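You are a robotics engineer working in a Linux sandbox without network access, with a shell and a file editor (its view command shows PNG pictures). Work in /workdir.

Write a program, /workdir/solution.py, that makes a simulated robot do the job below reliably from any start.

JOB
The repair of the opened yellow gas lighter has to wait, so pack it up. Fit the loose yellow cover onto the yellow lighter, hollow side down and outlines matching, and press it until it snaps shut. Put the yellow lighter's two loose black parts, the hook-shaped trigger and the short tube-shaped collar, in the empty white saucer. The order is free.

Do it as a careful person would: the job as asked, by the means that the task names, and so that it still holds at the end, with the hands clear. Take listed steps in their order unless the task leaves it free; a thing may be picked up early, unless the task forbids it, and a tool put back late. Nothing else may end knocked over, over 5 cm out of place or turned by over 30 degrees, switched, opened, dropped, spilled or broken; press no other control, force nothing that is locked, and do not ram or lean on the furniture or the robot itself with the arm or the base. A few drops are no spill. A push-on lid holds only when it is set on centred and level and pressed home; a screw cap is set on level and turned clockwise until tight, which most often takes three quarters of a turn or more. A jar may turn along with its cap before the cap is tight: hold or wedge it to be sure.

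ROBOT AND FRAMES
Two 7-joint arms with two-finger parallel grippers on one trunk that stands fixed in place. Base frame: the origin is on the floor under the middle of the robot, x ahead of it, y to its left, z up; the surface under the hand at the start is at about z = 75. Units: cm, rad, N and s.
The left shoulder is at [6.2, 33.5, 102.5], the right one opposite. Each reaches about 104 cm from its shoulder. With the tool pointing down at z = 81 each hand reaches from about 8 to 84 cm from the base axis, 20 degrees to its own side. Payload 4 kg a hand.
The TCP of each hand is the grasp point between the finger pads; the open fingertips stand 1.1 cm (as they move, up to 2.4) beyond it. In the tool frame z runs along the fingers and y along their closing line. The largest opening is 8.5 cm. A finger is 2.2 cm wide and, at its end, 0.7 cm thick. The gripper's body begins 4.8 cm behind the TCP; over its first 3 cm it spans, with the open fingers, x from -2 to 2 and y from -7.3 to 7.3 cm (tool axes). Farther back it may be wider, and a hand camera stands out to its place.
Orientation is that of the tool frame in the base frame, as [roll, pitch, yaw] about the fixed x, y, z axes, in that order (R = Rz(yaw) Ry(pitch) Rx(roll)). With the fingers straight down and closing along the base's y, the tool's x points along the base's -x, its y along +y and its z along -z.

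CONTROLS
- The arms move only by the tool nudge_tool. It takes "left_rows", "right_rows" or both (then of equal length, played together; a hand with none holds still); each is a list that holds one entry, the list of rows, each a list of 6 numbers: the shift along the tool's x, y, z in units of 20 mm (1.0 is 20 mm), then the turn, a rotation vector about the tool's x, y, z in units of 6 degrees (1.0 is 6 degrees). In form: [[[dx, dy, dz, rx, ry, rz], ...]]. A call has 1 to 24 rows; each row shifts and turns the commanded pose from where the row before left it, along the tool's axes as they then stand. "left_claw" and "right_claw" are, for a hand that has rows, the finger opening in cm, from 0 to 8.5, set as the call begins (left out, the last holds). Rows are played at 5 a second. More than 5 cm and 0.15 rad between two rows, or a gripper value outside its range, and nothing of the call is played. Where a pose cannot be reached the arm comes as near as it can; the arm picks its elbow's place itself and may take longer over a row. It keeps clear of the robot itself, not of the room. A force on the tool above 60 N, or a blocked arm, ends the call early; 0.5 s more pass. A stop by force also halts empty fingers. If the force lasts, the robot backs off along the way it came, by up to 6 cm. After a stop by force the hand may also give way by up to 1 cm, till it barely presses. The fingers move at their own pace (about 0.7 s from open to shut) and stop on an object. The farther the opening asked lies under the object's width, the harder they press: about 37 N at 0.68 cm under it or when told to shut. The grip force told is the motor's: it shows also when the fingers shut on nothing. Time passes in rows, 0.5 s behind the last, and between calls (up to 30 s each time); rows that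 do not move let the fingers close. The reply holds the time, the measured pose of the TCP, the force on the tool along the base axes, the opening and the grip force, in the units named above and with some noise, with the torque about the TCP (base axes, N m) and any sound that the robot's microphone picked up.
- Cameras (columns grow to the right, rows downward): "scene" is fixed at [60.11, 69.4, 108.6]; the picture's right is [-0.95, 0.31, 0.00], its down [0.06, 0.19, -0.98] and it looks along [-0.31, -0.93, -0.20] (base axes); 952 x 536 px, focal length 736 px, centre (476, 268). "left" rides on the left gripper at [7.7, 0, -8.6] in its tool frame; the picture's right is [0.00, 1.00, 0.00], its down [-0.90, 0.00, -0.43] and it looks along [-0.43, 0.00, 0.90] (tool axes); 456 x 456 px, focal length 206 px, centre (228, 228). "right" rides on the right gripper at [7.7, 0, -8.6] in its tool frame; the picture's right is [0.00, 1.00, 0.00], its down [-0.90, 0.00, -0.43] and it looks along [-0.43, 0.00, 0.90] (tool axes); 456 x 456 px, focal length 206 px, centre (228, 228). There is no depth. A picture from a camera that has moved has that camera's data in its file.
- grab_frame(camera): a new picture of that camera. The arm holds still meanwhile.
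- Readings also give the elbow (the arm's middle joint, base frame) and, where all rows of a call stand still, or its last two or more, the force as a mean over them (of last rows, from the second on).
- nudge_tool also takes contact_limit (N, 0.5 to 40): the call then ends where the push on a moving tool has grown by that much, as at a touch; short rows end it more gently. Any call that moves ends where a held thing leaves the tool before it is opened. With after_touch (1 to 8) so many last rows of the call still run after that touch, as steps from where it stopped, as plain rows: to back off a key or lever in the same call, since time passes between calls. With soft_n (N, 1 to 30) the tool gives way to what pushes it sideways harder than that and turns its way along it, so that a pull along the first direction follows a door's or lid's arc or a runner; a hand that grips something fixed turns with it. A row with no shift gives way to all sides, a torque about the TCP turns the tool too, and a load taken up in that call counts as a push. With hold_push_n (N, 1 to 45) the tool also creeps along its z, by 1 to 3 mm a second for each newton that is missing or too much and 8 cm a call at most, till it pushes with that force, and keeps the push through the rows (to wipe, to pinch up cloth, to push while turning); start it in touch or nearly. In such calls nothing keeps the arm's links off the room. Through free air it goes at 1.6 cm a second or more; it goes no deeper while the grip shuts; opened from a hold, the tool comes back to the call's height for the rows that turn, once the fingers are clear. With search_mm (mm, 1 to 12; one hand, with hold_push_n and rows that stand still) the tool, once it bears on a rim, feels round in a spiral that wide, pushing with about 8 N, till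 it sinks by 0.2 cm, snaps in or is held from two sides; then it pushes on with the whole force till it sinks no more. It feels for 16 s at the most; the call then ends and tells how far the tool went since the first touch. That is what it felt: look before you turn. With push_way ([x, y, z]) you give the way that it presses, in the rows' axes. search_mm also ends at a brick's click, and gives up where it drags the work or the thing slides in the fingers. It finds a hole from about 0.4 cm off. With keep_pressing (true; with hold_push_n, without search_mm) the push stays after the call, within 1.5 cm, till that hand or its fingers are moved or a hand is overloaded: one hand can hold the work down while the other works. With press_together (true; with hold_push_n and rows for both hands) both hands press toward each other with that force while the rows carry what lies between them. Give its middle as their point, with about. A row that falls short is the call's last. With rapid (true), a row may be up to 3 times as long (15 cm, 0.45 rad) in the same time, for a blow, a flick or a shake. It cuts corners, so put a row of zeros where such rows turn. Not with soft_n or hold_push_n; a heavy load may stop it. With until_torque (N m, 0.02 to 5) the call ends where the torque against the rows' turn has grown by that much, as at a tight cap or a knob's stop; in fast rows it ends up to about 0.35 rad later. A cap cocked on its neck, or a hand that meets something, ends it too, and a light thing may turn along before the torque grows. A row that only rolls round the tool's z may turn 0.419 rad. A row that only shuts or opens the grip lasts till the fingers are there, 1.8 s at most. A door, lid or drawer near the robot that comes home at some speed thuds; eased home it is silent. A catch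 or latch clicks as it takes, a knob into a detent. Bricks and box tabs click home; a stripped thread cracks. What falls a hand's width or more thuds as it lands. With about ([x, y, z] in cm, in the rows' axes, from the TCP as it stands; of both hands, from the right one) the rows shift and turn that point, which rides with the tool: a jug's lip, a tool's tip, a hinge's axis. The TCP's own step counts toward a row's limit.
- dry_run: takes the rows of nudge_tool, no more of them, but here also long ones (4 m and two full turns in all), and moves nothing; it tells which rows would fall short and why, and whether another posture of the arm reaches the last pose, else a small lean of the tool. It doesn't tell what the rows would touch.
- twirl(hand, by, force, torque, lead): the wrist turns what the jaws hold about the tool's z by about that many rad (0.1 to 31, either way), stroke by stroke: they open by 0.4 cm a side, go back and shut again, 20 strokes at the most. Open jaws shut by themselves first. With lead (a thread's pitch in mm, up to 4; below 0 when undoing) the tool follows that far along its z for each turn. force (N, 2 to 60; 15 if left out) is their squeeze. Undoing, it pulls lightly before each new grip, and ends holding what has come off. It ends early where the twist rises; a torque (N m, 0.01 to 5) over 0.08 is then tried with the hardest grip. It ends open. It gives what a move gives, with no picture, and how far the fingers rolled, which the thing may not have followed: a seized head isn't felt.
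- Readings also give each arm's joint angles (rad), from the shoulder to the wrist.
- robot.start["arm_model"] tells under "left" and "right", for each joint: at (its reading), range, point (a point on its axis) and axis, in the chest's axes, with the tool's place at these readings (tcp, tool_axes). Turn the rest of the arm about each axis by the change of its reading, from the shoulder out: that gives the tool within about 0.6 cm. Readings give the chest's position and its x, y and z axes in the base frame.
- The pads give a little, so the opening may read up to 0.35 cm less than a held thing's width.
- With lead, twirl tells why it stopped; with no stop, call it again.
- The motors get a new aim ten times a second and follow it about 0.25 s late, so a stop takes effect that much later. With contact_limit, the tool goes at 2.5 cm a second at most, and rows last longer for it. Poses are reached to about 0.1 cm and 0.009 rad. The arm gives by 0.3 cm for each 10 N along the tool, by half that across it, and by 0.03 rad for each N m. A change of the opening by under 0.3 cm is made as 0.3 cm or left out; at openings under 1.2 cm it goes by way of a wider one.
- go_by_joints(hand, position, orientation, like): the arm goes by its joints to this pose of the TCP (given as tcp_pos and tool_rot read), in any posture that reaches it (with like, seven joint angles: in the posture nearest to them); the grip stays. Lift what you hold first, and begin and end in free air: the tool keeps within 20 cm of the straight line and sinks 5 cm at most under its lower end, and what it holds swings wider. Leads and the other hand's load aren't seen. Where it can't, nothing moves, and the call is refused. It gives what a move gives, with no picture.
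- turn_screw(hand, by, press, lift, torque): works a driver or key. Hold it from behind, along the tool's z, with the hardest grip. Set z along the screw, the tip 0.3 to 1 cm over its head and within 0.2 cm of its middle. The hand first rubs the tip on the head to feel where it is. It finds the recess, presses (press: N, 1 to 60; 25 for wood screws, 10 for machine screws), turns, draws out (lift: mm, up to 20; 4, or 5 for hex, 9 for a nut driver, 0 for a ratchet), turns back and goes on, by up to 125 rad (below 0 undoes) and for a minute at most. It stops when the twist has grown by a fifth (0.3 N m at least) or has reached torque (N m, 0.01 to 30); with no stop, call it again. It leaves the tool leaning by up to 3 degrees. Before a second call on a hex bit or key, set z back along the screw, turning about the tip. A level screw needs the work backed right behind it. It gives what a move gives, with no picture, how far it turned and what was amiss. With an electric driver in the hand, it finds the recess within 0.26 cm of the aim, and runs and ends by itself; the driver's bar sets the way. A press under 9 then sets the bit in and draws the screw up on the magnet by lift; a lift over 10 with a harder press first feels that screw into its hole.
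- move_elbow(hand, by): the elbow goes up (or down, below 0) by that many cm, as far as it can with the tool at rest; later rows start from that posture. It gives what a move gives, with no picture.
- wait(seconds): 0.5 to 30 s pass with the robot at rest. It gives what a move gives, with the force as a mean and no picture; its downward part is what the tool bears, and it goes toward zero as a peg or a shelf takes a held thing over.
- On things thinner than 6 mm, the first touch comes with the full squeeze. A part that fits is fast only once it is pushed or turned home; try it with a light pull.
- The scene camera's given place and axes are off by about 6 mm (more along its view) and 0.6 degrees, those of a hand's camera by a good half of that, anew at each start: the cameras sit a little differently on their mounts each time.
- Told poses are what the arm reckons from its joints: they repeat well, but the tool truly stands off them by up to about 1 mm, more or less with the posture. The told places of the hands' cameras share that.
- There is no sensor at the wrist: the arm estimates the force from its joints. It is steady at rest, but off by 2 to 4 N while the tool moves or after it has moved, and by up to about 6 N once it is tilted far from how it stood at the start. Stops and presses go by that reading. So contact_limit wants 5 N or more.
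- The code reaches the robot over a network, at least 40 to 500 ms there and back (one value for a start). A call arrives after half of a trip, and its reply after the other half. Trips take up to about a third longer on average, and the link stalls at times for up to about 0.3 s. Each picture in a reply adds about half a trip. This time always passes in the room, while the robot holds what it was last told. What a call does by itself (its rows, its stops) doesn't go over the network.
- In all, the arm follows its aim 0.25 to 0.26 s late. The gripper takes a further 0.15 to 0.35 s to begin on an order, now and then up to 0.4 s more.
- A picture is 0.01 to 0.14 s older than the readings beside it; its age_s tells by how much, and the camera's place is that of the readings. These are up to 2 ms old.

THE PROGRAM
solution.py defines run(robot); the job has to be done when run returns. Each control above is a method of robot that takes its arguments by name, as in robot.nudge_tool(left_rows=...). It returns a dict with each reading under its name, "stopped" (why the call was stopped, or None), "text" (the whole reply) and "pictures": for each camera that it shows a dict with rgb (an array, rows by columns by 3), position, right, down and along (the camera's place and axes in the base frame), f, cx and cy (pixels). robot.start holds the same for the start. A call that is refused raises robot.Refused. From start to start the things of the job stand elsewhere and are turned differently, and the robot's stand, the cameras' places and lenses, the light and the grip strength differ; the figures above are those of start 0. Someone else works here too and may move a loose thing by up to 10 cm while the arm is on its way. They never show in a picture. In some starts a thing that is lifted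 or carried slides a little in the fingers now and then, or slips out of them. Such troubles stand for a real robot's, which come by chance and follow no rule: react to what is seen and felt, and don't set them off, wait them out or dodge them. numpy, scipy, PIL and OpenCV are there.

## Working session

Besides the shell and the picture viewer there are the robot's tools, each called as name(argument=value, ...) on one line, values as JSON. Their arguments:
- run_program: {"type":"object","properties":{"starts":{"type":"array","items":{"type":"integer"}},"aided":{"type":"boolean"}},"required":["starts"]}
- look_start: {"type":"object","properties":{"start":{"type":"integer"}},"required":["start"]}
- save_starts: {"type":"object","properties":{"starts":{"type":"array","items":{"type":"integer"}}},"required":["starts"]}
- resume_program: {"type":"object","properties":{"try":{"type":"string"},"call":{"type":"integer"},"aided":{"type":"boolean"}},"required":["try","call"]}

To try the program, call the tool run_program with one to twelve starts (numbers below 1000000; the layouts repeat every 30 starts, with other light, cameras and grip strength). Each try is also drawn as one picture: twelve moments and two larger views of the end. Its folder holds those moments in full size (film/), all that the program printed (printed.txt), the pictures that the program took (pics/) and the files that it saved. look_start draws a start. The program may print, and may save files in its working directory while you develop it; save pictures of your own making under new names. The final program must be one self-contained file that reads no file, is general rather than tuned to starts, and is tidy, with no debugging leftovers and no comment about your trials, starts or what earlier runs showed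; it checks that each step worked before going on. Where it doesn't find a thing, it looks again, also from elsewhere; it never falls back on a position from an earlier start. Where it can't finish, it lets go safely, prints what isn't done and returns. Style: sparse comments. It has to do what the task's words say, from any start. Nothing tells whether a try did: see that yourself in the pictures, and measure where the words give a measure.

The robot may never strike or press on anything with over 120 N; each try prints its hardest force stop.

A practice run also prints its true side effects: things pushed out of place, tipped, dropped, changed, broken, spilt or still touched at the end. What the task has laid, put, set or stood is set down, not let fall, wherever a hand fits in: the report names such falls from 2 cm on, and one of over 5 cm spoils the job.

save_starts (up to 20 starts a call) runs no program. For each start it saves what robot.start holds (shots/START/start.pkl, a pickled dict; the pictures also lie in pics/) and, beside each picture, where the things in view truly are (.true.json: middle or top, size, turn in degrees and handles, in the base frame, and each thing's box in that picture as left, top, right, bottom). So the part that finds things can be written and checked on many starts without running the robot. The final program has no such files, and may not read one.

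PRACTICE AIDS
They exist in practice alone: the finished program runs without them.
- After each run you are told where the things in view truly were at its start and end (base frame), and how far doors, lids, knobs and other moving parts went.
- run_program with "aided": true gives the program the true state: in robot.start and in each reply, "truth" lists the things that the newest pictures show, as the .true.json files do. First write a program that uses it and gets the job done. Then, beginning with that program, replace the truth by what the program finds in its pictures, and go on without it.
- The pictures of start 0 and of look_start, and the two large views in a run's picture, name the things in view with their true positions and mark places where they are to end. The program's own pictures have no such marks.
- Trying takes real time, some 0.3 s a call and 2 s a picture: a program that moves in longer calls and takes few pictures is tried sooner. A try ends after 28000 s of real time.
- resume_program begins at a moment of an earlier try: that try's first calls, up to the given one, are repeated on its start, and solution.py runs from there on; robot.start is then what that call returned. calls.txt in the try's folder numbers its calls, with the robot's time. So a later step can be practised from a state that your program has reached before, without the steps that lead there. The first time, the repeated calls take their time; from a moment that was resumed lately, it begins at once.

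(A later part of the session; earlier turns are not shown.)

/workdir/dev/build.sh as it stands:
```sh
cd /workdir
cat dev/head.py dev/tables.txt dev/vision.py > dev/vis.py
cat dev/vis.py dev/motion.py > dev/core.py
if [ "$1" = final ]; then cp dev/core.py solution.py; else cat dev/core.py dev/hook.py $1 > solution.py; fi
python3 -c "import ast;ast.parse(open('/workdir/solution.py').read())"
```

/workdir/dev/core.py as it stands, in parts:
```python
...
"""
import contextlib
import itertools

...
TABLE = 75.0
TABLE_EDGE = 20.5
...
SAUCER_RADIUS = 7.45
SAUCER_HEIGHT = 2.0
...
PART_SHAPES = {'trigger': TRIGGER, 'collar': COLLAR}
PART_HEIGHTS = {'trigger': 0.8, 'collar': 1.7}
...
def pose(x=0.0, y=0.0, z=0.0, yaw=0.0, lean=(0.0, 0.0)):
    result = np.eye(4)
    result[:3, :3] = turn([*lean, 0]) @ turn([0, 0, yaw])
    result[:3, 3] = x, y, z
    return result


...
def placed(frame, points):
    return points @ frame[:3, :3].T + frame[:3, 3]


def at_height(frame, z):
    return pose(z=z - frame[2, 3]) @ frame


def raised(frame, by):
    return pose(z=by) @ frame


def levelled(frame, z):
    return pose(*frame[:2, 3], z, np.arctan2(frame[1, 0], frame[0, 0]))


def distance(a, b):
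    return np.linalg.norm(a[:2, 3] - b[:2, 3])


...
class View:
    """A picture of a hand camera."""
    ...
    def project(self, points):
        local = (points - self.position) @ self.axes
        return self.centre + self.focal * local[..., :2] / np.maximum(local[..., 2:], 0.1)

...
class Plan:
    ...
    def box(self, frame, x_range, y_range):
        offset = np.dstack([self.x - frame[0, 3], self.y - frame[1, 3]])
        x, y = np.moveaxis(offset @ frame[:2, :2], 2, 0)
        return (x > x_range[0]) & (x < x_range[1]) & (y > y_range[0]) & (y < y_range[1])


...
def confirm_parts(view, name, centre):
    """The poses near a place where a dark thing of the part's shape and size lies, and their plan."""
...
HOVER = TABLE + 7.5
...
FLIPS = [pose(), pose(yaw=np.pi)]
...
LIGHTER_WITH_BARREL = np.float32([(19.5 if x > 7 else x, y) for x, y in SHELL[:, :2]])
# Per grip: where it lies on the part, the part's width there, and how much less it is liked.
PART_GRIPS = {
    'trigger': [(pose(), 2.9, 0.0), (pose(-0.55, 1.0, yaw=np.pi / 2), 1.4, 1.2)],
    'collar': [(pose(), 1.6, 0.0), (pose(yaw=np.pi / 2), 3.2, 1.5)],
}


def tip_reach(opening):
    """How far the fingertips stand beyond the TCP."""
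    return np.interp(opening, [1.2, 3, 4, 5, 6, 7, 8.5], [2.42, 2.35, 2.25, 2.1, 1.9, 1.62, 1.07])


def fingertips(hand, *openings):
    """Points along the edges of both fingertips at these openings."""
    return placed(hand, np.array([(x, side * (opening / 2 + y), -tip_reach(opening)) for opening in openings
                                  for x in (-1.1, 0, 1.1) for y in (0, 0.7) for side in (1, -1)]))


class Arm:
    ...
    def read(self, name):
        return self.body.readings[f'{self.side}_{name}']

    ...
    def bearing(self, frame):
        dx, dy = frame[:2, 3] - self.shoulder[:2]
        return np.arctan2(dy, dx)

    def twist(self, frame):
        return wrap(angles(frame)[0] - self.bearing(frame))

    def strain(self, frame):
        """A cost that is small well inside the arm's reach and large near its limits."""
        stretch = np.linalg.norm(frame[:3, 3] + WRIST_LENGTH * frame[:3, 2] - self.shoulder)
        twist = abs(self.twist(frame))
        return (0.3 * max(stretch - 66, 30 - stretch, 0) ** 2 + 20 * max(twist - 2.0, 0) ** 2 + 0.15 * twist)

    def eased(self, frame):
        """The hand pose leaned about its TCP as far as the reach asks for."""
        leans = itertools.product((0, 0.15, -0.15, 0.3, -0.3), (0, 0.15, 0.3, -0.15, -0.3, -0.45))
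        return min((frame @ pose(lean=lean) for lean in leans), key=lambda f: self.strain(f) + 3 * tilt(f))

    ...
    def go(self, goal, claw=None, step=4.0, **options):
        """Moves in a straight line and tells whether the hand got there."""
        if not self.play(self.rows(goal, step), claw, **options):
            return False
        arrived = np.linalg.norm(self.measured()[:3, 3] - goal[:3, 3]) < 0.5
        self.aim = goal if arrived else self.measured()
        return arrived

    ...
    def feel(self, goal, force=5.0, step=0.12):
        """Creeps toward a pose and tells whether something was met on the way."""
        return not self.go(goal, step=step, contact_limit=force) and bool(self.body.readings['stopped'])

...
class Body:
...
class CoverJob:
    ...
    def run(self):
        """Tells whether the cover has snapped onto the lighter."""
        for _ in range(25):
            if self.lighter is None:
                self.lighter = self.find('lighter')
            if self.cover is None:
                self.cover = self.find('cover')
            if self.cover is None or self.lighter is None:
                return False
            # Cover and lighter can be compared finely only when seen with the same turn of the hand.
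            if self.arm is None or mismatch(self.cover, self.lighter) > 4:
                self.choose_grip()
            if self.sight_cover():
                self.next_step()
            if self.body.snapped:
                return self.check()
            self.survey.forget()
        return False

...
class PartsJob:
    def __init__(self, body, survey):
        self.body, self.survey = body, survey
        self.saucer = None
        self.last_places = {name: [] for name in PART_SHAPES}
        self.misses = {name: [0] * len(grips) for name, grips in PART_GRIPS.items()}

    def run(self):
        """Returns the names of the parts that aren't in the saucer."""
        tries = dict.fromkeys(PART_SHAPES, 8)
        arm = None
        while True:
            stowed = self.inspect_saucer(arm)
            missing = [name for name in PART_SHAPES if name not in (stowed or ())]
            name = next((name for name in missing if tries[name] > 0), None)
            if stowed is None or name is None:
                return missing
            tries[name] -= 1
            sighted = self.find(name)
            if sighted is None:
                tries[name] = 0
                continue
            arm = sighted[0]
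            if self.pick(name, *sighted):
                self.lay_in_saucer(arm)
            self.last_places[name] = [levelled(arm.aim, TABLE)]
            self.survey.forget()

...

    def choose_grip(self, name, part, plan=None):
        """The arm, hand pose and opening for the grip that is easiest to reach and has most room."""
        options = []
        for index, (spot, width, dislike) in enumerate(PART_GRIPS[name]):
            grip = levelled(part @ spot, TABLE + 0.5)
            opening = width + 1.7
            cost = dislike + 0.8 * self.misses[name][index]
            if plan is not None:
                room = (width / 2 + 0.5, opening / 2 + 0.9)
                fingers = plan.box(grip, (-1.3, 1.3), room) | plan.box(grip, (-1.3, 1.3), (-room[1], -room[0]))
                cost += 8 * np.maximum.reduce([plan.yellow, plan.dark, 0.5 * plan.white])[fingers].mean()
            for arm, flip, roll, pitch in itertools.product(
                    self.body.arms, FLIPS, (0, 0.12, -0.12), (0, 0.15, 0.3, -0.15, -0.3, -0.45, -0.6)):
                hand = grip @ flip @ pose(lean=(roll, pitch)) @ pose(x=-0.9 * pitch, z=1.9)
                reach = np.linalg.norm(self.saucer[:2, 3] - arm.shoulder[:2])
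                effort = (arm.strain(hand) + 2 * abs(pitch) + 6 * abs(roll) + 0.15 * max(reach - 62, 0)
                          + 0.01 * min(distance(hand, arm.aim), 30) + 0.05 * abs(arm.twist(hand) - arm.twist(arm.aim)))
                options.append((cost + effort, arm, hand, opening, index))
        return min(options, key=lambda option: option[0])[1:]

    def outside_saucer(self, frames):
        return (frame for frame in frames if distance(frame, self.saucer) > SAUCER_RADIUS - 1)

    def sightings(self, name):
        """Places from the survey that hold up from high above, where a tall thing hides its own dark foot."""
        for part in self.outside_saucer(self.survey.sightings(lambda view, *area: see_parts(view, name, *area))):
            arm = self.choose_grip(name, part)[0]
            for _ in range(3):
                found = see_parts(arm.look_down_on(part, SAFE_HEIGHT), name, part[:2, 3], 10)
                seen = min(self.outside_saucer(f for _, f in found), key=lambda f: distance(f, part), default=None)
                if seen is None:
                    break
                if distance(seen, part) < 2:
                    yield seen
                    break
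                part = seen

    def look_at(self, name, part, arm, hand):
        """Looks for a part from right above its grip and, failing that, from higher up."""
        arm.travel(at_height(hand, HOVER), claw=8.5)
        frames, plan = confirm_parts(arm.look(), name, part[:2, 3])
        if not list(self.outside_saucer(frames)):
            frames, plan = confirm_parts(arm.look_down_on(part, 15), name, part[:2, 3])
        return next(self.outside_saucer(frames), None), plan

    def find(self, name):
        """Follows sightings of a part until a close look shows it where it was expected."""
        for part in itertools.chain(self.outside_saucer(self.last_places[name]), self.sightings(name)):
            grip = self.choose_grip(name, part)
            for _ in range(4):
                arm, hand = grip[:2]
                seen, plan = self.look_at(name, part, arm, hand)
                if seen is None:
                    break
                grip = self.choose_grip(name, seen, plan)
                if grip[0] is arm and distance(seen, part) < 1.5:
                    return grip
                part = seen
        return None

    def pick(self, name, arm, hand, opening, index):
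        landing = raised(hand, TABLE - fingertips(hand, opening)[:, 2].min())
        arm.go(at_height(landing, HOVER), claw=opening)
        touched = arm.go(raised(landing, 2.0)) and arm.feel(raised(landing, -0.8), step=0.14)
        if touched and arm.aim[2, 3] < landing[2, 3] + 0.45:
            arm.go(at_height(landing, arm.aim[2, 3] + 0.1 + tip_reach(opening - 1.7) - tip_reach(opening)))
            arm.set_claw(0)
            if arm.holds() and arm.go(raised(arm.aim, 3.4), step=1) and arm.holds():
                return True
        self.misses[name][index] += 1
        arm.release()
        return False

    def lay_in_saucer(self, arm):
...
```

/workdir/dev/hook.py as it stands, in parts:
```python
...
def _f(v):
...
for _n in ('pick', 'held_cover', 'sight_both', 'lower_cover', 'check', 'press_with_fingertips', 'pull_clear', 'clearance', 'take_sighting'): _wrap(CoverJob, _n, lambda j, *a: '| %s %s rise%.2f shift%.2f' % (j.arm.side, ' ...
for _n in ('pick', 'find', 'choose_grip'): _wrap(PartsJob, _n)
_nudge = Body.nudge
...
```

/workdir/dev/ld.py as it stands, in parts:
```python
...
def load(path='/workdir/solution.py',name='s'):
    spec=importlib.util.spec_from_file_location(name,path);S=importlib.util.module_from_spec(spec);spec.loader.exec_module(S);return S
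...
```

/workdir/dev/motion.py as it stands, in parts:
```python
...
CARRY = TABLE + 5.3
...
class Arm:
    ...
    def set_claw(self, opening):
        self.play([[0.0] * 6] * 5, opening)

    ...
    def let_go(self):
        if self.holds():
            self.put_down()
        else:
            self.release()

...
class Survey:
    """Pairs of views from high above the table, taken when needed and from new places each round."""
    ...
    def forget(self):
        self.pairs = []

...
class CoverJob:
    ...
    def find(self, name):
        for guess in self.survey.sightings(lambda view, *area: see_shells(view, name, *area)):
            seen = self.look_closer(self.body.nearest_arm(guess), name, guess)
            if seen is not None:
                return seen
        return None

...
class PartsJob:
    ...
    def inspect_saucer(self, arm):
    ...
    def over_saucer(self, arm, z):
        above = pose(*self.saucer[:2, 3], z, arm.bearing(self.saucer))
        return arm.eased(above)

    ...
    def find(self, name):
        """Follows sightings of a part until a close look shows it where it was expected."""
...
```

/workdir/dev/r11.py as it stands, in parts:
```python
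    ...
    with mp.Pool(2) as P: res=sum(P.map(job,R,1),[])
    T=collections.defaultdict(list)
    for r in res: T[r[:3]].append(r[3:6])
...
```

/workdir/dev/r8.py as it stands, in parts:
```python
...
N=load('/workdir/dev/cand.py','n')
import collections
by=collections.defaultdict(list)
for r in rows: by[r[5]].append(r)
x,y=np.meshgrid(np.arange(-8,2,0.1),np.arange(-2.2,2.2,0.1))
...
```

```bash
cd /workdir && cp dev/final_v5.py solution.py && python3 - <<'E'
import cv2, numpy as np, json, glob, pickle, sys
sys.path.insert(0,'/workdir/dev')
import core as C
L=pickle.load(open('/workdir/runs/066_start1/log.pkl','rb'))
ts=[]
for i,e in enumerate(L):
    if abs(e['hand'][2,3]-87)>0.5: continue
    v=C.View(e['pic'],e['opening'])
    c=(e['hand']@C.pose(x=4))[:2,3]
    fr,plan=C.confirm_parts(v,'trigger',c)
    if not fr: continue
    f=fr[0]
    px=v.project(f[:3,3]).astype(int)
    im=cv2.resize(e['pic']['rgb'][px[1]-35:px[1]+35,px[0]-35:px[0]+35,::-1],None,fx=3.4,fy=3.4,interpolation=cv2.INTER_CUBIC)
    pts=(v.project(C.placed(f,np.c_[C.TRIGGER,np.zeros(len(C.TRIGGER))]))-(px-35)+0.5)*3.4
    cv2.polylines(im,[pts.astype(np.int32)],True,(0,0,255),1)
    cv2.putText(im,str(i),(3,14),0,0.5,(0,0,255),1)
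    ts.append(im)
ts=ts[1::2]
while len(ts)%7: ts.append(0*ts[0])
cv2.imwrite('/workdir/dev/v.png',np.vstack([np.hstack(ts[i:i+7]) for i in range(0,len(ts),7)]))
E
grep -E '^(pick|set_claw \(right 0\))|left the tool' runs/066_start1/trace.txt | sed 's/ J\[.*E\[[^]]*\]//' | cut -c1-170
```

```text
set_claw (right 0)  -> None t63 z77.51 o1.28 g35 F[-2.3, 2.2, -0.1]   lig[43.1, 0.5, 75.7]/0.0/0 cov[42.5, 13.7, 75.5]/-90.0/0
pick ( trigger right <35.77 -18.42 77.40 y48.0 l0.0,0.0> 3.10 1)  -> True 
set_claw (right 0)  -> None t91 z77.67 o1.24 g35 F[0.0, 1.6, 0.8]   lig[43.1, 0.5, 75.7]/0.0/0 cov[42.5, 13.7, 75.5]/-90.0/0
pick ( trigger right <35.90 -17.97 77.40 y54.0 l7.0,-5.1> 3.10 1)  -> True 
set_claw (right 0)  -> None t119 z77.69 o1.24 g34 F[-2.2, 1.1, 0.4]   lig[43.1, 0.5, 75.7]/0.0/0 cov[42.5, 13.7, 75.5]/-90.0/0
pick ( trigger right <36.18 -17.42 77.40 y60.0 l-7.4,4.3> 3.10 1)  -> True 
set_claw (right 0)  -> None t147 z77.74 o1.24 g34 F[-0.9, 2.1, 2.6]   lig[43.1, 0.5, 75.7]/0.0/0 cov[42.5, 13.7, 75.5]/-90.0/0
go (right <35.90 -18.13 81.13 y66.0 l15.7,-7.0>) {'step': '1'} -> False t148 z81.15 o0.00 g27 F[-1.3, 2.5, -0.2] the held thing left the tool; th  
pick ( trigger right <35.90 -18.13 77.39 y66.0 l15.7,-7.0> 3.10 1)  -> False 
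set_claw (right 0)  -> None t168 z77.79 o1.80 g35 F[-1.0, 2.5, 0.9]   lig[43.1, 0.5, 75.7]/0.0/0 cov[42.5, 13.7, 75.5]/-90.0/0
pick ( trigger right <36.35 -15.58 77.39 y84.0 l17.1,-1.8> 3.10 1)  -> True 
set_claw (right 0)  -> None t195 z78.16 o0.00 g25 F[-1.5, 3.5, 1.7]   lig[43.1, 0.5, 75.7]/0.0/0 cov[42.5, 13.7, 75.5]/-90.0/0
pick ( trigger right <36.60 -15.90 77.39 y78.0 l1.4,6.7> 3.10 1)  -> False 
set_claw (right 0)  -> None t215 z78.08 o0.00 g25 F[-1.7, 1.3, 10.5]   lig[43.1, 0.5, 75.7]/0.0/0 cov[42.5, 13.7, 75.5]/-90.0/0
pick ( trigger right <35.45 -15.60 77.39 y78.0 l-1.4,-6.7> 3.10 1)  -> False 
set_claw (right 0)  -> None t235 z77.69 o2.76 g35 F[-0.8, 1.8, 0.3]   lig[43.1, 0.5, 75.7]/0.0/0 cov[42.5, 13.7, 75.5]/-90.0/0
pick ( trigger right <34.93 -16.55 77.39 y-12.0 l-3.6,-16.8> 4.60 0)  -> True 
set_claw (right 0)  -> None t263 z77.68 o2.76 g34 F[-2.1, 1.3, 1.3]   lig[43.1, 0.5, 75.7]/0.0/0 cov[42.5, 13.7, 75.5]/-90.0/0
pick ( trigger right <36.33 -17.18 77.39 y-12.0 l3.6,16.8> 4.60 0)  -> False 
set_claw (right 0)  -> None t285 z78.19 o0.28 g29 F[-2.6, -0.6, 5.4]   lig[43.1, 0.5, 75.7]/0.0/0 cov[42.5, 13.7, 75.5]/-90.0/0
pick ( trigger right <33.69 -17.65 77.38 y13.1 l-3.2,-18.2> 4.60 0)  -> False 
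set_claw (right 0)  -> None t305 z78.08 o2.48 g35 F[0.1, 0.5, 2.8]   lig[43.1, 0.5, 75.7]/0.0/0 cov[42.5, 13.7, 75.5]/-90.0/0
pick ( trigger right <34.45 -17.31 77.38 y7.1 l5.0,17.8> 4.60 0)  -> True 
set_claw (right 0)  -> None t333 z77.90 o1.24 g35 F[-0.6, 3.0, 4.5]   lig[43.1, 0.5, 75.7]/0.0/0 cov[42.5, 13.7, 75.5]/-90.0/0
pick ( trigger right <36.44 -15.46 77.39 y96.0 l-17.1,-1.8> 3.10 1)  -> True 
set_claw (right 0)  -> None t363 z77.77 o1.76 g35 F[-1.1, 1.1, 0.1]   lig[43.1, 0.5, 75.7]/0.0/0 cov[42.5, 13.7, 75.5]/-90.0/0
pick ( trigger right <36.28 -16.32 77.39 y90.0 l17.2,-0.0> 3.10 1)  -> True Traceback (most recent call last):
  File "<stdin>", line 4, in <module>
FileNotFoundError: [Errno 2] No such file or directory: '/workdir/runs/066_start1/log.pkl'
```

View /workdir/dev/v.png

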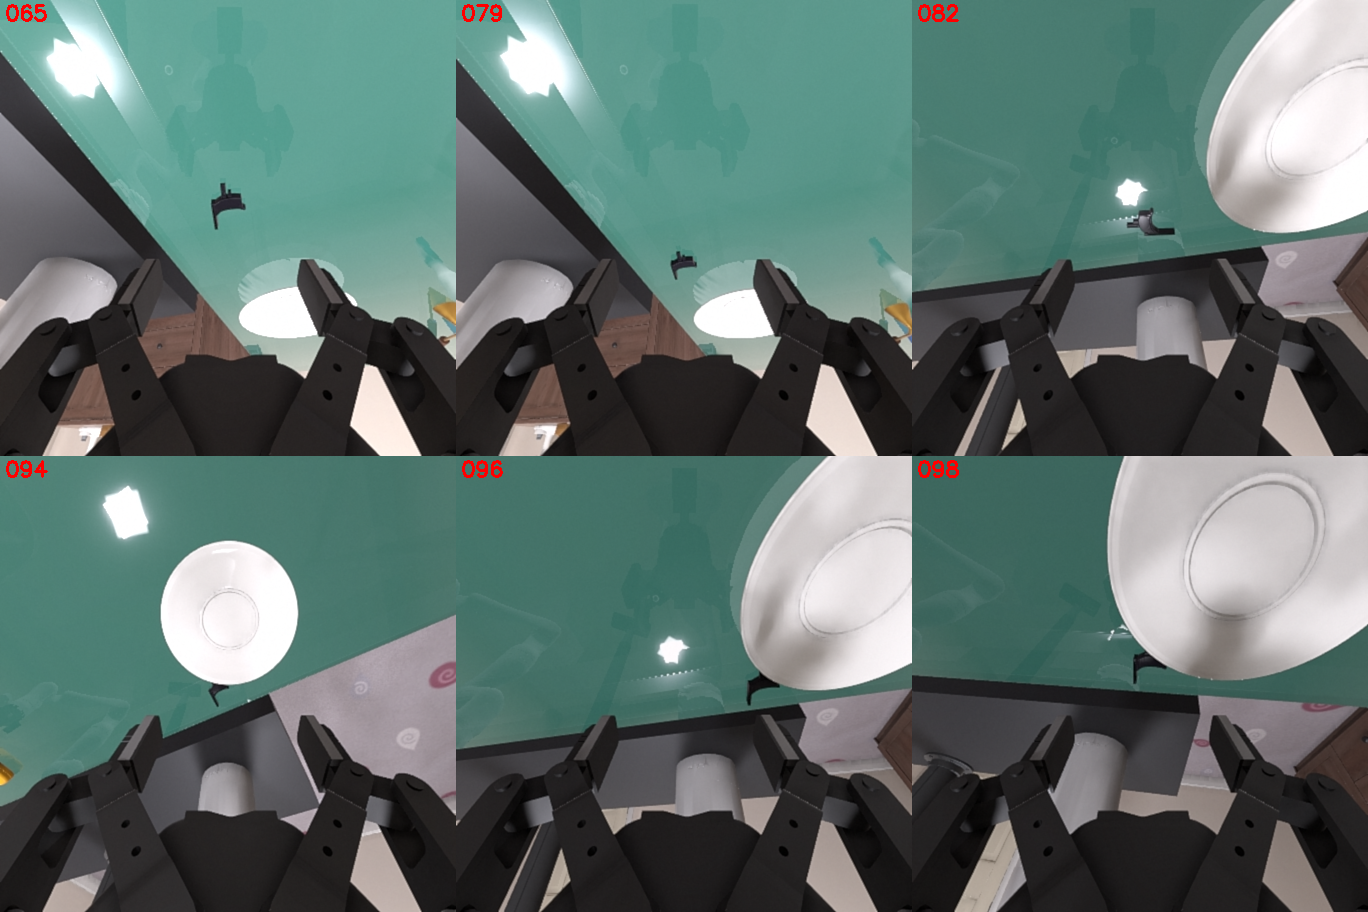

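```bash
cd /workdir && cat > dev/fitshow.py <<'E'
import cv2, numpy as np, json, glob, sys
sys.path.insert(0,'/workdir/dev')
import core as C
ts=[]
for d in sys.argv[1:]:
    row=[]
    for p in sorted(glob.glob(f'/workdir/runs/{d}/pics/*_right.png')):
        j=json.load(open(p[:-3]+'json'))
        if abs(j['position'][2]-95.6)>0.6: continue
        j['rgb']=cv2.imread(p)[...,::-1]
        v=C.View(j,8.5)
        c=v.position[:2]+(v.position[2]-75)*0.2*v.axes[:2,2]/0.43
        fr,plan=C.confirm_parts(v,'trigger',c)
        if not fr: continue
        f=fr[0]
        px=v.project(f[:3,3]).astype(int)
        im=cv2.resize(j['rgb'][px[1]-33:px[1]+33,px[0]-33:px[0]+33,::-1],None,fx=3.4,fy=3.4,interpolation=cv2.INTER_CUBIC)
        pts=(v.project(C.placed(f,np.c_[C.TRIGGER,np.zeros(len(C.TRIGGER))]))-(px-33)+0.5)*3.4
        cv2.polylines(im,[pts.astype(np.int32)],True,(0,0,255),1)
        cv2.putText(im,p.split('/')[-1][:3],(3,14),0,0.5,(0,0,255),1)
        row.append(im)
    ts+=row[1::2]
    while len(ts)%7: ts.append(0*ts[0])
cv2.imwrite('/workdir/dev/v.png',np.vstack([np.hstack(ts[i:i+7]) for i in range(0,len(ts),7)]))
E
python3 dev/fitshow.py 066_start1 && echo ok
```

```text
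ok
```

View /workdir/dev/v.png

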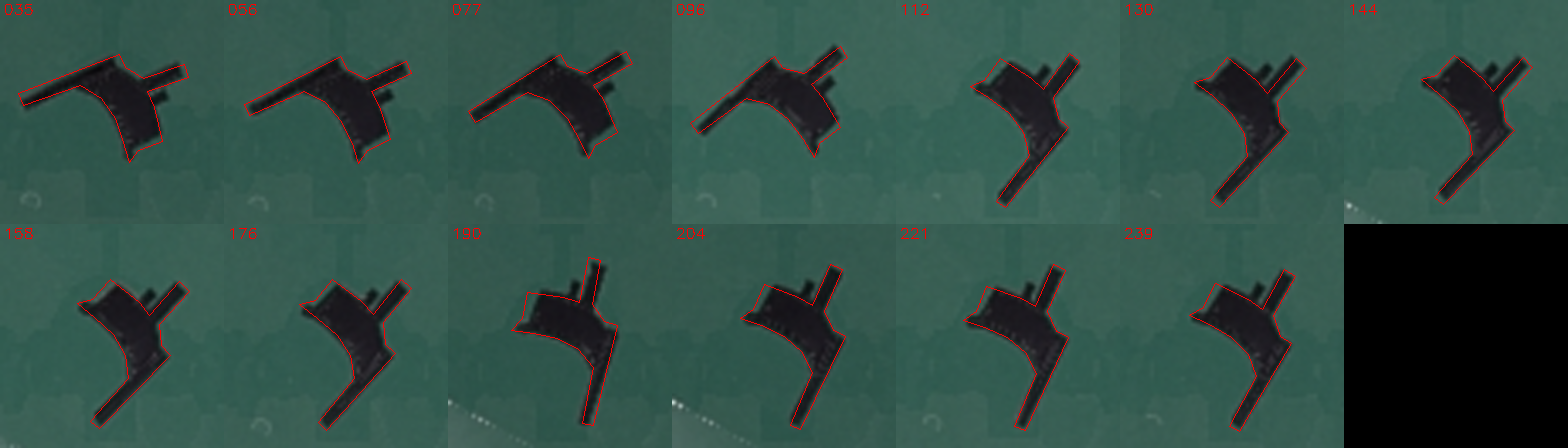

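```bash
cd /workdir && cp dev/motion.py dev/motion_v5.py && cat dev/head.py | head -20 && python3 - <<'E'
import re
p='/workdir/dev/motion.py'
s=open(p).read()
def rep(a,b):
    global s
    assert s.count(a)==1,(s.count(a),a)
    s=s.replace(a,b)

rep('''# Per grip: where it lies on the part, the part's width there, and how much less it is liked.
PART_GRIPS = {
    'trigger': [(pose(), 2.9, 0.0), (pose(-0.55, 1.0, yaw=np.pi / 2), 1.4, 1.2)],
    'collar': [(pose(), 1.6, 0.0), (pose(yaw=np.pi / 2), 3.2, 1.5)],
}
''','''# Per grip: where it lies on the part, the part's width there, how much less it is liked, and how far
# the hand may lean sideways and toward the grip's x before the pads stand too high for the part.
PART_GRIPS = {
    'trigger': [(pose(), 2.9, 0.0, 0.05, 0.6), (pose(-0.55, 1.0, yaw=np.pi / 2), 1.4, 1.2, 0.05, 0.2)],
    'collar': [(pose(), 1.6, 0.0, 0.2, 0.6), (pose(yaw=np.pi / 2), 3.2, 1.5, 0.2, 0.6)],
}
Grip = collections.namedtuple('Grip', 'cost hazard arm hand opening spot')
''')
rep("        for _ in range(25):\n","        for _ in range(40):\n")
rep('''        self.misses = {name: [0] * len(grips) for name, grips in PART_GRIPS.items()}
''','''        self.missed_spots = []
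''')
rep('''        tries = dict.fromkeys(PART_SHAPES, 8)
''','''        tries = dict.fromkeys(PART_SHAPES, 15)
''')
rep('''            arm = sighted[0]
            if self.pick(name, *sighted):
                self.lay_in_saucer(arm)
''','''            grip, part, plan = sighted
            arm = grip.arm
            if grip.hazard and tries[name] % 5:
                self.slide_clear(name, part, plan, arm)
            elif self.pick(grip):
                self.lay_in_saucer(arm)
''')
a=s.index("    def choose_grip(self, name, part, plan=None):")
b=s.index("    def outside_saucer(self, frames):")
s=s[:a]+'''    def rim_overlap(self, hand, opening):
        """How far the fingers would come down on the saucer."""
        tips = fingertips(hand, opening)
        points = np.vstack([tips, tips + SAUCER_HEIGHT * hand[:3, 2]])[:, :2]
        return max(SAUCER_RADIUS + 0.3 - np.linalg.norm(points - self.saucer[:2, 3], axis=1).min(), 0)

    def choose_grip(self, name, part, plan=None):
        """The grip that is safest, easiest to reach and has most room."""
        options = []
        for place, width, cost, most_roll, most_pitch in PART_GRIPS[name]:
            spot = levelled(part @ place, TABLE + 0.5)
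            opening = width + 1.7
            cost += 0.8 * sum(distance(spot, m) < 1.5 and abs(spot[:, 0] @ m[:, 0]) > 0.8 for m in self.missed_spots)
            if plan is not None:
                room = (width / 2 + 0.5, opening / 2 + 0.9)
                fingers = plan.box(spot, (-1.3, 1.3), room) | plan.box(spot, (-1.3, 1.3), (-room[1], -room[0]))
                cost += 8 * np.maximum.reduce([plan.yellow, plan.dark, 0.5 * plan.white])[fingers].mean()
            for arm, flip, roll, pitch in itertools.product(
                    self.body.arms, FLIPS, (0, 0.12, -0.12), (0, 0.15, 0.3, -0.15, -0.3, -0.45, -0.6)):
                hand = spot @ flip @ pose(lean=(roll, pitch)) @ pose(x=-0.9 * pitch, z=1.9)
                hazard = 3 * (abs(roll) > most_roll or pitch * flip[0, 0] > most_pitch)
                hazard += 20 * self.rim_overlap(hand, opening)
                reach = np.linalg.norm(self.saucer[:2, 3] - arm.shoulder[:2])
                effort = (arm.strain(hand) + 2 * abs(pitch) + 6 * abs(roll) + 0.15 * max(reach - 62, 0)
                          + 0.01 * min(distance(hand, arm.aim), 30) + 0.05 * abs(arm.twist(hand) - arm.twist(arm.aim)))
                options.append(Grip(cost + hazard + effort, hazard, arm, hand, opening, spot))
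        return min(options, key=lambda grip: grip.cost)

'''+s[b:]
rep("            arm = self.choose_grip(name, part)[0]\n","            arm = self.choose_grip(name, part).arm\n")
rep('''                arm, hand = grip[:2]
                seen, plan = self.look_at(name, part, arm, hand)
                if seen is None:
                    break
                grip = self.choose_grip(name, seen, plan)
                if grip[0] is arm and distance(seen, part) < 1.5:
                    return grip
''','''                arm = grip.arm
                seen, plan = self.look_at(name, part, arm, grip.hand)
                if seen is None:
                    break
                grip = self.choose_grip(name, seen, plan)
                if grip.arm is arm and distance(seen, part) < 1.5:
                    return grip, seen, plan
''')
rep('''    def pick(self, name, arm, hand, opening, index):
        landing = raised(hand, TABLE - fingertips(hand, opening)[:, 2].min())
''','''    def slide_clear(self, name, part, plan, arm):
        """Draws a part that can't be gripped safely to a better place, with the shut fingertips on its back."""
        def drawback(shift):
            goal = shift @ part
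            inward = min(distance(part, self.saucer), SAUCER_RADIUS + 5) - distance(pose(*shift[:2, 3] / 4) @ part, self.saucer)
            return self.choose_grip(name, goal, plan).cost + 20 * max(inward, 0) + 5 * max(TABLE_EDGE + 5 - goal[0, 3], 0)

        shift = min((pose(5 * np.cos(a), 5 * np.sin(a)) for a in np.arange(12) * np.pi / 6), key=drawback)
        hand = arm.eased(pose(*part[:2, 3], TABLE + 3, arm.bearing(part)))
        hand = pose(*(tip_reach(0) * hand[:2, 2])) @ hand
        outward = (part[:2, 3] - self.saucer[:2, 3]) / distance(part, self.saucer)
        hand = pose(*(self.rim_overlap(hand, 0) * outward)) @ hand
        hand = raised(hand, TABLE + PART_HEIGHTS[name] - fingertips(hand, 0)[:, 2].min())
        arm.go(at_height(hand, HOVER), claw=0)
        if arm.go(raised(hand, 1.5)) and arm.feel(raised(hand, 0.2 - PART_HEIGHTS[name])):
            arm.go(shift @ raised(arm.aim, -0.05), step=0.5)
        arm.go(at_height(arm.aim, HOVER))

    def pick(self, grip):
        arm, opening = grip.arm, grip.opening
        landing = raised(grip.hand, TABLE - fingertips(grip.hand, opening)[:, 2].min())
''')
rep("        self.misses[name][index] += 1\n","        self.missed_spots.append(grip.spot)\n")
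open(p,'w').write(s)
p='/workdir/dev/head.py'
s=open(p).read()
if 'collections' not in s:
    s=s.replace('import contextlib\n','import collections\nimport contextlib\n')
open(p,'w').write(s)
E
sed -i "s/for _n in ('pick', 'find', 'choose_grip'): _wrap(PartsJob, _n)/for _n in ('pick', 'find', 'slide_clear'): _wrap(PartsJob, _n)/" dev/hook.py
sh dev/build.sh final && cp dev/final_v5.py solution.py
cat > dev/t20.py <<'E'
import sys, pickle, time, numpy as np
sys.path.insert(0,'/workdir/dev')
import core as C
class R: start=pickle.load(open('/workdir/shots/0/start.pkl','rb'))
b=C.Body(R); j=C.PartsJob(b,None); j.saucer=C.pose(38,-35,77)
for name in ('trigger','collar'):
    print(name,' hazard share in tenths over yaws; columns y from 50 to -60')
    for x in (23,26,29,33,40,50,60,70,80):
        row=''
        for y in range(50,-61,-10):
            gs=[j.choose_grip(name,C.pose(x,y,75.4,a)) for a in np.arange(0,6.28,6.28/7)]
            row+=' %d/%-2d'%(sum(g.hazard>0 for g in gs),min(99,max(g.arm.strain(g.hand) for g in gs)))
        print(x,row)
t=time.time(); j.choose_grip('trigger',C.pose(30,0,75)); print(time.time()-t)
E
python3 dev/t20.py
```

```text
"""Packs up the opened yellow lighter: cover on, trigger and collar into the white saucer.

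Lengths are in cm. Poses are 4 x 4 matrices in the base frame with z up. A hand's pose lies at its
TCP, with x toward its camera and y along the closing line of the fingers.
"""
import contextlib
import itertools

import cv2
import numpy as np
from scipy.ndimage import gaussian_filter1d, map_coordinates
from scipy.spatial.transform import Rotation

TABLE = 75.0
TABLE_EDGE = 20.5
SHELL_DEPTH = 0.9
SAUCER_RADIUS = 7.45
SAUCER_HEIGHT = 2.0

# The outline that cover and lighter share in their parting plane, x toward the barrel. Each row:
trigger  hazard share in tenths over yaws; columns y from 50 to -60
23  0/0  1/0  0/0  0/0  0/0  0/0  0/0  0/0  0/0  0/2  0/0  0/0 
26  0/0  0/0  0/0  0/0  0/0  0/0  0/0  0/0  0/0  0/0  0/0  0/0 
29  0/0  0/0  0/0  0/0  0/0  0/0  0/0  0/0  1/0  1/1  0/0  0/0 
33  0/0  0/0  0/0  0/0  0/0  0/0  0/0  0/0  7/2  7/1  0/0  0/0 
40  0/0  0/0  0/0  0/0  0/0  0/0  0/0  0/0  7/0  7/0  0/0  0/0 
50  0/0  0/0  0/0  0/0  0/0  0/0  0/0  0/0  0/0  0/0  0/0  0/0 
60  0/0  0/0  0/0  0/0  0/0  0/0  0/0  0/0  0/0  0/0  0/0  0/0 
70  0/0  0/0  0/0  0/0  0/0  0/0  0/1  0/0  0/0  0/0  0/0  0/0 
80  1/0  0/2  0/2  1/1  1/2  1/0  1/0  1/0  0/1  0/2  2/0  2/0 
collar  hazard share in tenths over yaws; columns y from 50 to -60
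23  0/0  0/0  0/0  0/0  0/0  0/0  0/0  0/0  0/0  0/1  0/0  0/0 
26  0/0  0/0  0/0  0/0  0/0  0/0  0/0  0/0  0/0  0/0  0/0  0/0 
29  0/0  0/0  0/0  0/0  0/0  0/0  0/0  0/0  1/1  1/0  0/0  0/0 
33  0/0  0/0  0/0  0/0  0/0  0/0  0/0  0/0  7/1  7/1  0/0  0/0 
40  0/0  0/0  0/0  0/0  0/0  0/0  0/0  0/0  7/0  7/0  0/0  0/0 
50  0/0  0/0  0/0  0/0  0/0  0/0  0/0  0/0  0/0  0/0  0/0  0/0 
60  0/0  0/0  0/0  0/0  0/0  0/0  0/0  0/0  0/0  0/0  0/0  0/0 
70  0/0  0/0  0/0  0/0  0/0  0/0  0/0  0/0  0/0  0/0  0/0  0/0 
80  0/0  0/0  0/0  0/0  0/0  0/0  0/0  0/0  0/0  0/0  0/0  0/0 
0.029739856719970703
```

```bash
cd /workdir && python3 - <<'E'
p='/workdir/dev/motion.py'
s=open(p).read()
def rep(a,b):
    global s
    assert s.count(a)==1,(s.count(a),a)
    s=s.replace(a,b)
rep('''        """The grip that is safest, easiest to reach and has most room."""
        options = []
''','''        """The grip that is safest, easiest to reach and has most room."""
        delivery = {arm: self.delivery_effort(arm) for arm in self.body.arms}
        options = []
''')
rep('''                reach = np.linalg.norm(self.saucer[:2, 3] - arm.shoulder[:2])
                effort = (arm.strain(hand) + 2 * abs(pitch) + 6 * abs(roll) + 0.15 * max(reach - 62, 0)
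''','''                effort = (arm.strain(hand) + 2 * abs(pitch) + 6 * abs(roll) + delivery[arm]
''')
rep('''    def rim_overlap(self, hand, opening):
''','''    def delivery_effort(self, arm):
        reach = np.linalg.norm(self.saucer[:2, 3] - arm.shoulder[:2])
        return 0.15 * max(reach - 62, 0) + 0.5 * arm.strain(self.over_saucer(arm, CARRY))

    def rim_overlap(self, hand, opening):
''')
rep('''            goal = shift @ part
            inward = min(distance(part, self.saucer), SAUCER_RADIUS + 5) - distance(pose(*shift[:2, 3] / 4) @ part, self.saucer)
            return self.choose_grip(name, goal, plan).cost + 20 * max(inward, 0) + 5 * max(TABLE_EDGE + 5 - goal[0, 3], 0)

''','''            goal = shift @ part
            toward_saucer = distance(part, self.saucer) < SAUCER_RADIUS + 7 and shift[:2, 3] @ outward < 0
            return self.choose_grip(name, goal, plan).cost + 50 * toward_saucer + 5 * max(TABLE_EDGE + 5 - goal[0, 3], 0)

        outward = (part[:2, 3] - self.saucer[:2, 3]) / distance(part, self.saucer)
''')
rep('''        outward = (part[:2, 3] - self.saucer[:2, 3]) / distance(part, self.saucer)
        hand = pose(*(self.rim_overlap''','''        hand = pose(*(self.rim_overlap''')
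open(p,'w').write(s)
E
cat > dev/x13.py <<'E'


class _Done(Exception): pass
def run(robot):
    body = Body(robot); survey = Survey(body); job = PartsJob(body, survey)
    rng = np.random.default_rng(int(robot.start['left_tcp_pos'][0] * 100))
    name = NAME
    for other in list(PART_SHAPES):
        if other != name: job.last_places.pop(other)
    ev = []; tilts = []
    def truth(n): return next((t for t in body.readings.get('truth', []) if t['name'] == n), None)
    def fetch():
        for k in range(14, 8, -1):
            job.inspect_saucer(None)
            s = job.find(name)
            if s is None: ev.append('notfound'); return None
            grip, part, plan = s
            ev.append('r%.1f' % distance(part, job.saucer))
            if grip.hazard and k % 5:
                job.slide_clear(name, part, plan, grip.arm); ev.append('slide(%.1f)' % grip.hazard)
            else:
                ok = job.pick(grip); ev.append('%s%s%.1f' % ('PICK' if ok else 'miss', grip.arm.side[0], grip.opening))
                if ok: return grip.arm
            job.last_places[name] = [levelled(grip.arm.aim, TABLE)]; survey.forget()
    _n2 = Body.nudge
    def nd(self, **a):
        _n2(self, **a)
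        if 'passed' in str(self.readings['stopped']): ev.append('FORCE')
    Body.nudge = nd
    _sc = Arm.set_claw
    def sc(self, o):
        t = next((t for t in robot.grab_frame(camera=self.side)['truth'] if t['name'] == 'parts saucer'), None)
        if t and t['tilt'] > 1: ev.append('TILT%d' % t['tilt'])
        _sc(self, o)
    Arm.set_claw = sc
    for i in range(N + 1):
        arm = fetch()
        print(' '.join(ev), _f(job.saucer)); ev.clear()
        if arm is None or i == N: break
        while True:
            a, r = rng.uniform(0, 6.28), rng.uniform(8.9, 9.6)
            xy = job.saucer[:2, 3] + r * np.array([np.cos(a), np.sin(a)])
            hand = arm.eased(pose(*xy, arm.aim[2, 3] - 0.6, arm.bearing(job.saucer) + rng.uniform(-1.6, 1.6)))
            if 23.5 < xy[0] < 52 and xy[1] < job.saucer[1, 3] + 5 and arm.strain(hand) < 3: break
        hand = pose(*(1.9 * hand[:2, 2])) @ hand
        arm.go(hand, step=3); arm.set_claw(arm.opening + 1.0); arm.go(at_height(arm.aim, HOVER))
        job.last_places[name] = [levelled(arm.aim, TABLE)]
    if arm: arm.let_go()
E
echo "NAME='trigger'; N=7" > dev/x13a.py; cat dev/x13.py >> dev/x13a.py; sh dev/build.sh dev/x13a.py
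```

```text
(no output)
```

run_program(starts=[1,4,5], aided=true)

```text
start 1: the program ran to its end; ended at 387 s after 241 calls; force stops 0; side effects: none; picture: runs/067_start1/film.png
truly, at the start (base frame, cm): gas lighter middle [43.1, 0.5, 75.7], turned 0.0 degrees; lighter trigger middle [36.4, -16.8, 75.4], turned 41.0 degrees; parts saucer middle [39.4, -34.7, 76.0], turned 80.0 degrees; lighter collar middle [74.0, -11.6, 75.9], turned -174.0 degrees; yellow lighter gas lever middle [36.6, 0.1, 76.1], slid to -0.0 (shut 0.0, open 0.4); yellow lighter igniter button middle [37.7, 1.1, 75.9], slid to -0.0 (shut 0.0, open 0.4); ignition wire middle [40.5, 0.8, 76.1]; yellow lighter flame lever middle [35.7, -1.2, 75.9], turned to 0.0 degrees (shut -14.0, open 14.0); gas hose middle [39.8, 0.5, 75.6]; lighter cover middle [42.5, 13.7, 75.5], turned -90.0 degrees; small screwdriver middle [67.5, -10.7, 75.8], turned 51.0 degrees; nozzle insulator middle [63.7, -5.5, 75.4], turned -62.0 degrees; can cap middle [80.0, -53.0, 91.1], turned 110.0 degrees; lace mat middle [70.0, 0.0, 75.0], its own corners [[57.6, 17.3, 75.0], [57.6, -17.4, 75.0], [82.4, -17.4, 75.0], [82.4, 17.3, 75.0]], 100% lying open
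truly, at the end (base frame, cm): gas lighter middle [43.1, 0.5, 75.7], turned 0.0 degrees; lighter trigger middle [34.5, -45.6, 76.3], turned 161.0 degrees; parts saucer middle [39.5, -34.7, 76.0], turned 81.0 degrees; lighter collar middle [74.0, -11.6, 75.9], turned -174.0 degrees; small screwdriver middle [67.5, -10.7, 75.8], turned 51.0 degrees; nozzle insulator middle [63.7, -5.5, 75.4], turned -62.0 degrees; lace mat middle [70.0, 0.0, 75.0], its own corners [[57.6, 17.3, 75.0], [57.6, -17.4, 75.0], [82.4, -17.4, 75.0], [82.4, 17.3, 75.0]], 100% lying open; spare slide catch middle [81.0, 2.4, 75.3], turned 16.0 degrees; tealight middle [95.5, -24.5, 76.1], turned -90.0 degrees; ignition wire middle [40.5, 0.8, 76.1]; gas hose middle [39.8, 0.5, 75.6]; yellow lighter igniter button middle [37.7, 1.1, 75.9], slid to -0.0 (shut 0.0, open 0.4); pliers middle [59.8, 46.2, 75.8], turned -22.0 degrees; yellow lighter gas lever middle [36.6, 0.1, 76.1], slid to -0.0 (shut 0.0, open 0.4); yellow lighter flame lever middle [35.7, -1.2, 75.9], turned to 0.0 degrees (shut -14.0, open 14.0); pillar candle middle [99.0, -38.0, 80.2], turned -90.0 degrees
truly, parts that move: yellow lighter gas lever slides from 0 (shut) to 4 (open) mm: -0 at the start, -0 to -0 on the way, -0 at the end; yellow lighter igniter button slides from 0 (shut) to 4 (open) mm: -0 at the start, -0 to -0 on the way, -0 at the end; yellow lighter flame lever turns from -14 (shut) to 14 (open) degrees: 0 at the start, 0 to 0 on the way, 0 at the end; tweezer arm turns from 0 (shut) to 4 (open) degrees: -0 at the start, -0 to -0 on the way, -0 at the end
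r18.2 PICKr4.6 <38.94 -34.78 77.00 y0.0 l0.0,0.0>
r11.3 PICKr4.6 <38.94 -34.78 77.00 y0.0 l0.0,0.0>
r9.3 slide(5.3) r9.7 PICKr4.6 <39.09 -34.78 77.00 y0.0 l0.0,0.0>
r10.4 slide(10.4) r10.5 slide(8.7) r10.4 slide(10.9) r10.5 slide(8.5) r10.5 PICKr4.6 <39.09 -34.78 77.00 y0.0 l0.0,0.0>
notfound <39.09 -34.78 77.00 y0.0 l0.0,0.0>

start 4: the program ran to its end; ended at 306 s after 172 calls; force stops 0; side effects: none; picture: runs/067_start4/film.png
truly, at the start (base frame, cm): gas lighter middle [38.1, 0.5, 75.7], turned 0.0 degrees; lighter trigger middle [28.1, -27.2, 75.4], turned 154.0 degrees; parts saucer middle [31.4, -46.0, 76.0], turned 32.0 degrees; lighter collar middle [69.0, -11.6, 75.9], turned -174.0 degrees; ignition wire middle [35.5, 0.8, 76.1]; gas hose middle [34.8, 0.5, 75.6]; yellow lighter gas lever middle [31.6, 0.1, 76.1], slid to -0.0 (shut 0.0, open 0.4); yellow lighter flame lever middle [30.7, -1.2, 75.9], turned to 0.0 degrees (shut -14.0, open 14.0); lighter cover middle [37.5, 13.7, 75.5], turned -90.0 degrees; nozzle insulator middle [58.7, -5.5, 75.4], turned -62.0 degrees; small screwdriver middle [62.5, -10.7, 75.8], turned 51.0 degrees; can cap middle [75.0, -53.0, 91.1], turned 110.0 degrees; lace mat middle [65.0, 0.0, 75.0], its own corners [[52.6, 17.3, 75.0], [52.6, -17.4, 75.0], [77.4, -17.4, 75.0], [77.4, 17.3, 75.0]], 100% lying open; spare screw middle [61.5, 16.4, 75.2], turned -133.0 degrees; candle snuffer middle [53.6, -61.7, 76.6], turned -78.0 degrees
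truly, at the end (base frame, cm): gas lighter middle [38.1, 0.5, 75.7], turned 0.0 degrees; lighter trigger middle [35.8, -53.2, 75.4], turned -37.0 degrees; parts saucer middle [31.2, -46.4, 76.0], turned 39.0 degrees; lighter collar middle [69.0, -11.6, 75.9], turned -174.0 degrees; candle snuffer middle [53.6, -61.7, 76.6], turned -78.0 degrees; sponge middle [63.0, -66.0, 76.6]; pliers middle [54.8, 46.2, 75.8], turned -22.0 degrees; tweezers middle [55.5, 37.6, 75.4], turned -8.0 degrees; tweezer arm middle [55.0, 38.1, 75.4], turned to -0.0 degrees (shut 0.0, open 4.0); butane can middle [75.0, -53.0, 82.8], turned 110.0 degrees; can cap middle [75.0, -53.0, 91.1], turned 110.0 degrees; lighter cover middle [37.5, 13.7, 75.5], turned -90.0 degrees
truly, parts that move: yellow lighter gas lever slides from 0 (shut) to 4 (open) mm: -0 at the start, -0 to -0 on the way, -0 at the end; yellow lighter flame lever turns from -14 (shut) to 14 (open) degrees: 0 at the start, 0 to 0 on the way, 0 at the end; tweezer arm turns from 0 (shut) to 4 (open) degrees: -0 at the start, -0 to -0 on the way, -0 at the end; yellow lighter igniter button slides from 0 (shut) to 4 (open) mm: -0 at the start, -0 to -0 on the way, -0 at the end
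r14.1 PICKr4.6 <31.46 -45.69 77.00 y0.0 l0.0,0.0>
r13.1 PICKr4.6 <31.46 -46.29 77.00 y0.0 l0.0,0.0>
r12.9 PICKr4.6 <31.46 -46.29 77.00 y0.0 l0.0,0.0>
r11.1 TILT14 PICKr4.6 <31.46 -46.29 77.00 y0.0 l0.0,0.0>
r10.7 PICKr4.6 <31.31 -45.99 77.00 y0.0 l0.0,0.0>
r8.5 slide(38.0) r8.4 slide(39.5) r8.2 slide(43.3) r8.1 slide(45.6) r8.2 TILT17 missr3.1 r8.1 slide(45.5) <31.31 -46.14 77.00 y0.0 l0.0,0.0>

start 5: the program ran to its end; ended at 327 s after 216 calls; force stops 0; side effects: none; picture: runs/067_start5/film.png
truly, at the start (base frame, cm): gas lighter middle [43.1, 5.5, 75.7], turned 0.0 degrees; lighter trigger middle [39.4, -7.7, 75.4], turned 110.0 degrees; parts saucer middle [40.0, -40.4, 76.0], turned 164.0 degrees; lighter collar middle [74.0, -6.6, 75.9], turned -174.0 degrees; lighter cover middle [42.5, 18.7, 75.5], turned -90.0 degrees; ignition wire middle [40.5, 5.8, 76.1]; gas hose middle [39.8, 5.5, 75.6]; yellow lighter igniter button middle [37.7, 6.1, 75.9], slid to -0.0 (shut 0.0, open 0.4); yellow lighter gas lever middle [36.6, 5.1, 76.1], slid to -0.0 (shut 0.0, open 0.4); yellow lighter flame lever middle [35.7, 3.8, 75.9], turned to 0.0 degrees (shut -14.0, open 14.0); tape roll middle [67.2, 29.5, 76.3], turned -70.0 degrees; lace mat middle [70.0, 5.0, 75.0], its own corners [[57.6, 22.3, 75.0], [57.6, -12.4, 75.0], [82.4, -12.4, 75.0], [82.4, 22.3, 75.0]], 100% lying open; small screwdriver middle [67.5, -5.7, 75.8], turned 51.0 degrees; tweezers middle [60.5, 42.6, 75.4], turned -8.0 degrees; tweezer arm middle [60.0, 43.1, 75.4], turned to -0.0 degrees (shut 0.0, open 4.0); spare slide catch middle [81.0, 7.4, 75.3], turned 16.0 degrees
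truly, at the end (base frame, cm): gas lighter middle [43.1, 5.5, 75.7], turned 0.0 degrees; lighter trigger middle [44.8, -47.6, 75.4], turned -91.0 degrees; parts saucer middle [40.1, -40.8, 76.0], turned 170.0 degrees; candle snuffer middle [58.6, -56.7, 76.6], turned -78.0 degrees; sponge middle [68.0, -61.0, 76.6]; butane can middle [80.0, -48.0, 82.8], turned 110.0 degrees; pliers middle [59.8, 51.2, 75.8], turned -22.0 degrees; tweezers middle [60.5, 42.6, 75.4], turned -8.0 degrees; tweezer arm middle [60.0, 43.1, 75.4], turned to -0.0 degrees (shut 0.0, open 4.0); lighter cover middle [42.5, 18.7, 75.5], turned -90.0 degrees; small screwdriver middle [67.5, -5.7, 75.8], turned 51.0 degrees
truly, parts that move: yellow lighter igniter button slides from 0 (shut) to 4 (open) mm: -0 at the start, -0 to -0 on the way, -0 at the end; yellow lighter gas lever slides from 0 (shut) to 4 (open) mm: -0 at the start, -0 to -0 on the way, -0 at the end; yellow lighter flame lever turns from -14 (shut) to 14 (open) degrees: 0 at the start, 0 to 0 on the way, 0 at the end; tweezer arm turns from 0 (shut) to 4 (open) degrees: -0 at the start, -0 to -0 on the way, -0 at the end
r37.6 PICKr4.6 <40.04 -40.83 77.00 y0.0 l0.0,0.0>
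r11.3 PICKr4.6 <40.04 -40.68 77.00 y0.0 l0.0,0.0>
r10.2 PICKr3.1 <40.04 -40.83 77.00 y0.0 l0.0,0.0>
r9.5 slide(9.6) r9.3 slide(14.6) r9.4 slide(12.4) r9.4 slide(11.9) r9.2 PICKr3.1 <39.89 -40.68 77.00 y0.0 l0.0,0.0>
r10.3 slide(1.3) r10.4 missr4.6 r8.1 slide(47.4) r8.2 slide(45.8) r8.3 TILT17 missr4.6 r8.2 slide(43.1) <40.04 -41.13 77.00 y0.0 l0.0,0.0>
```

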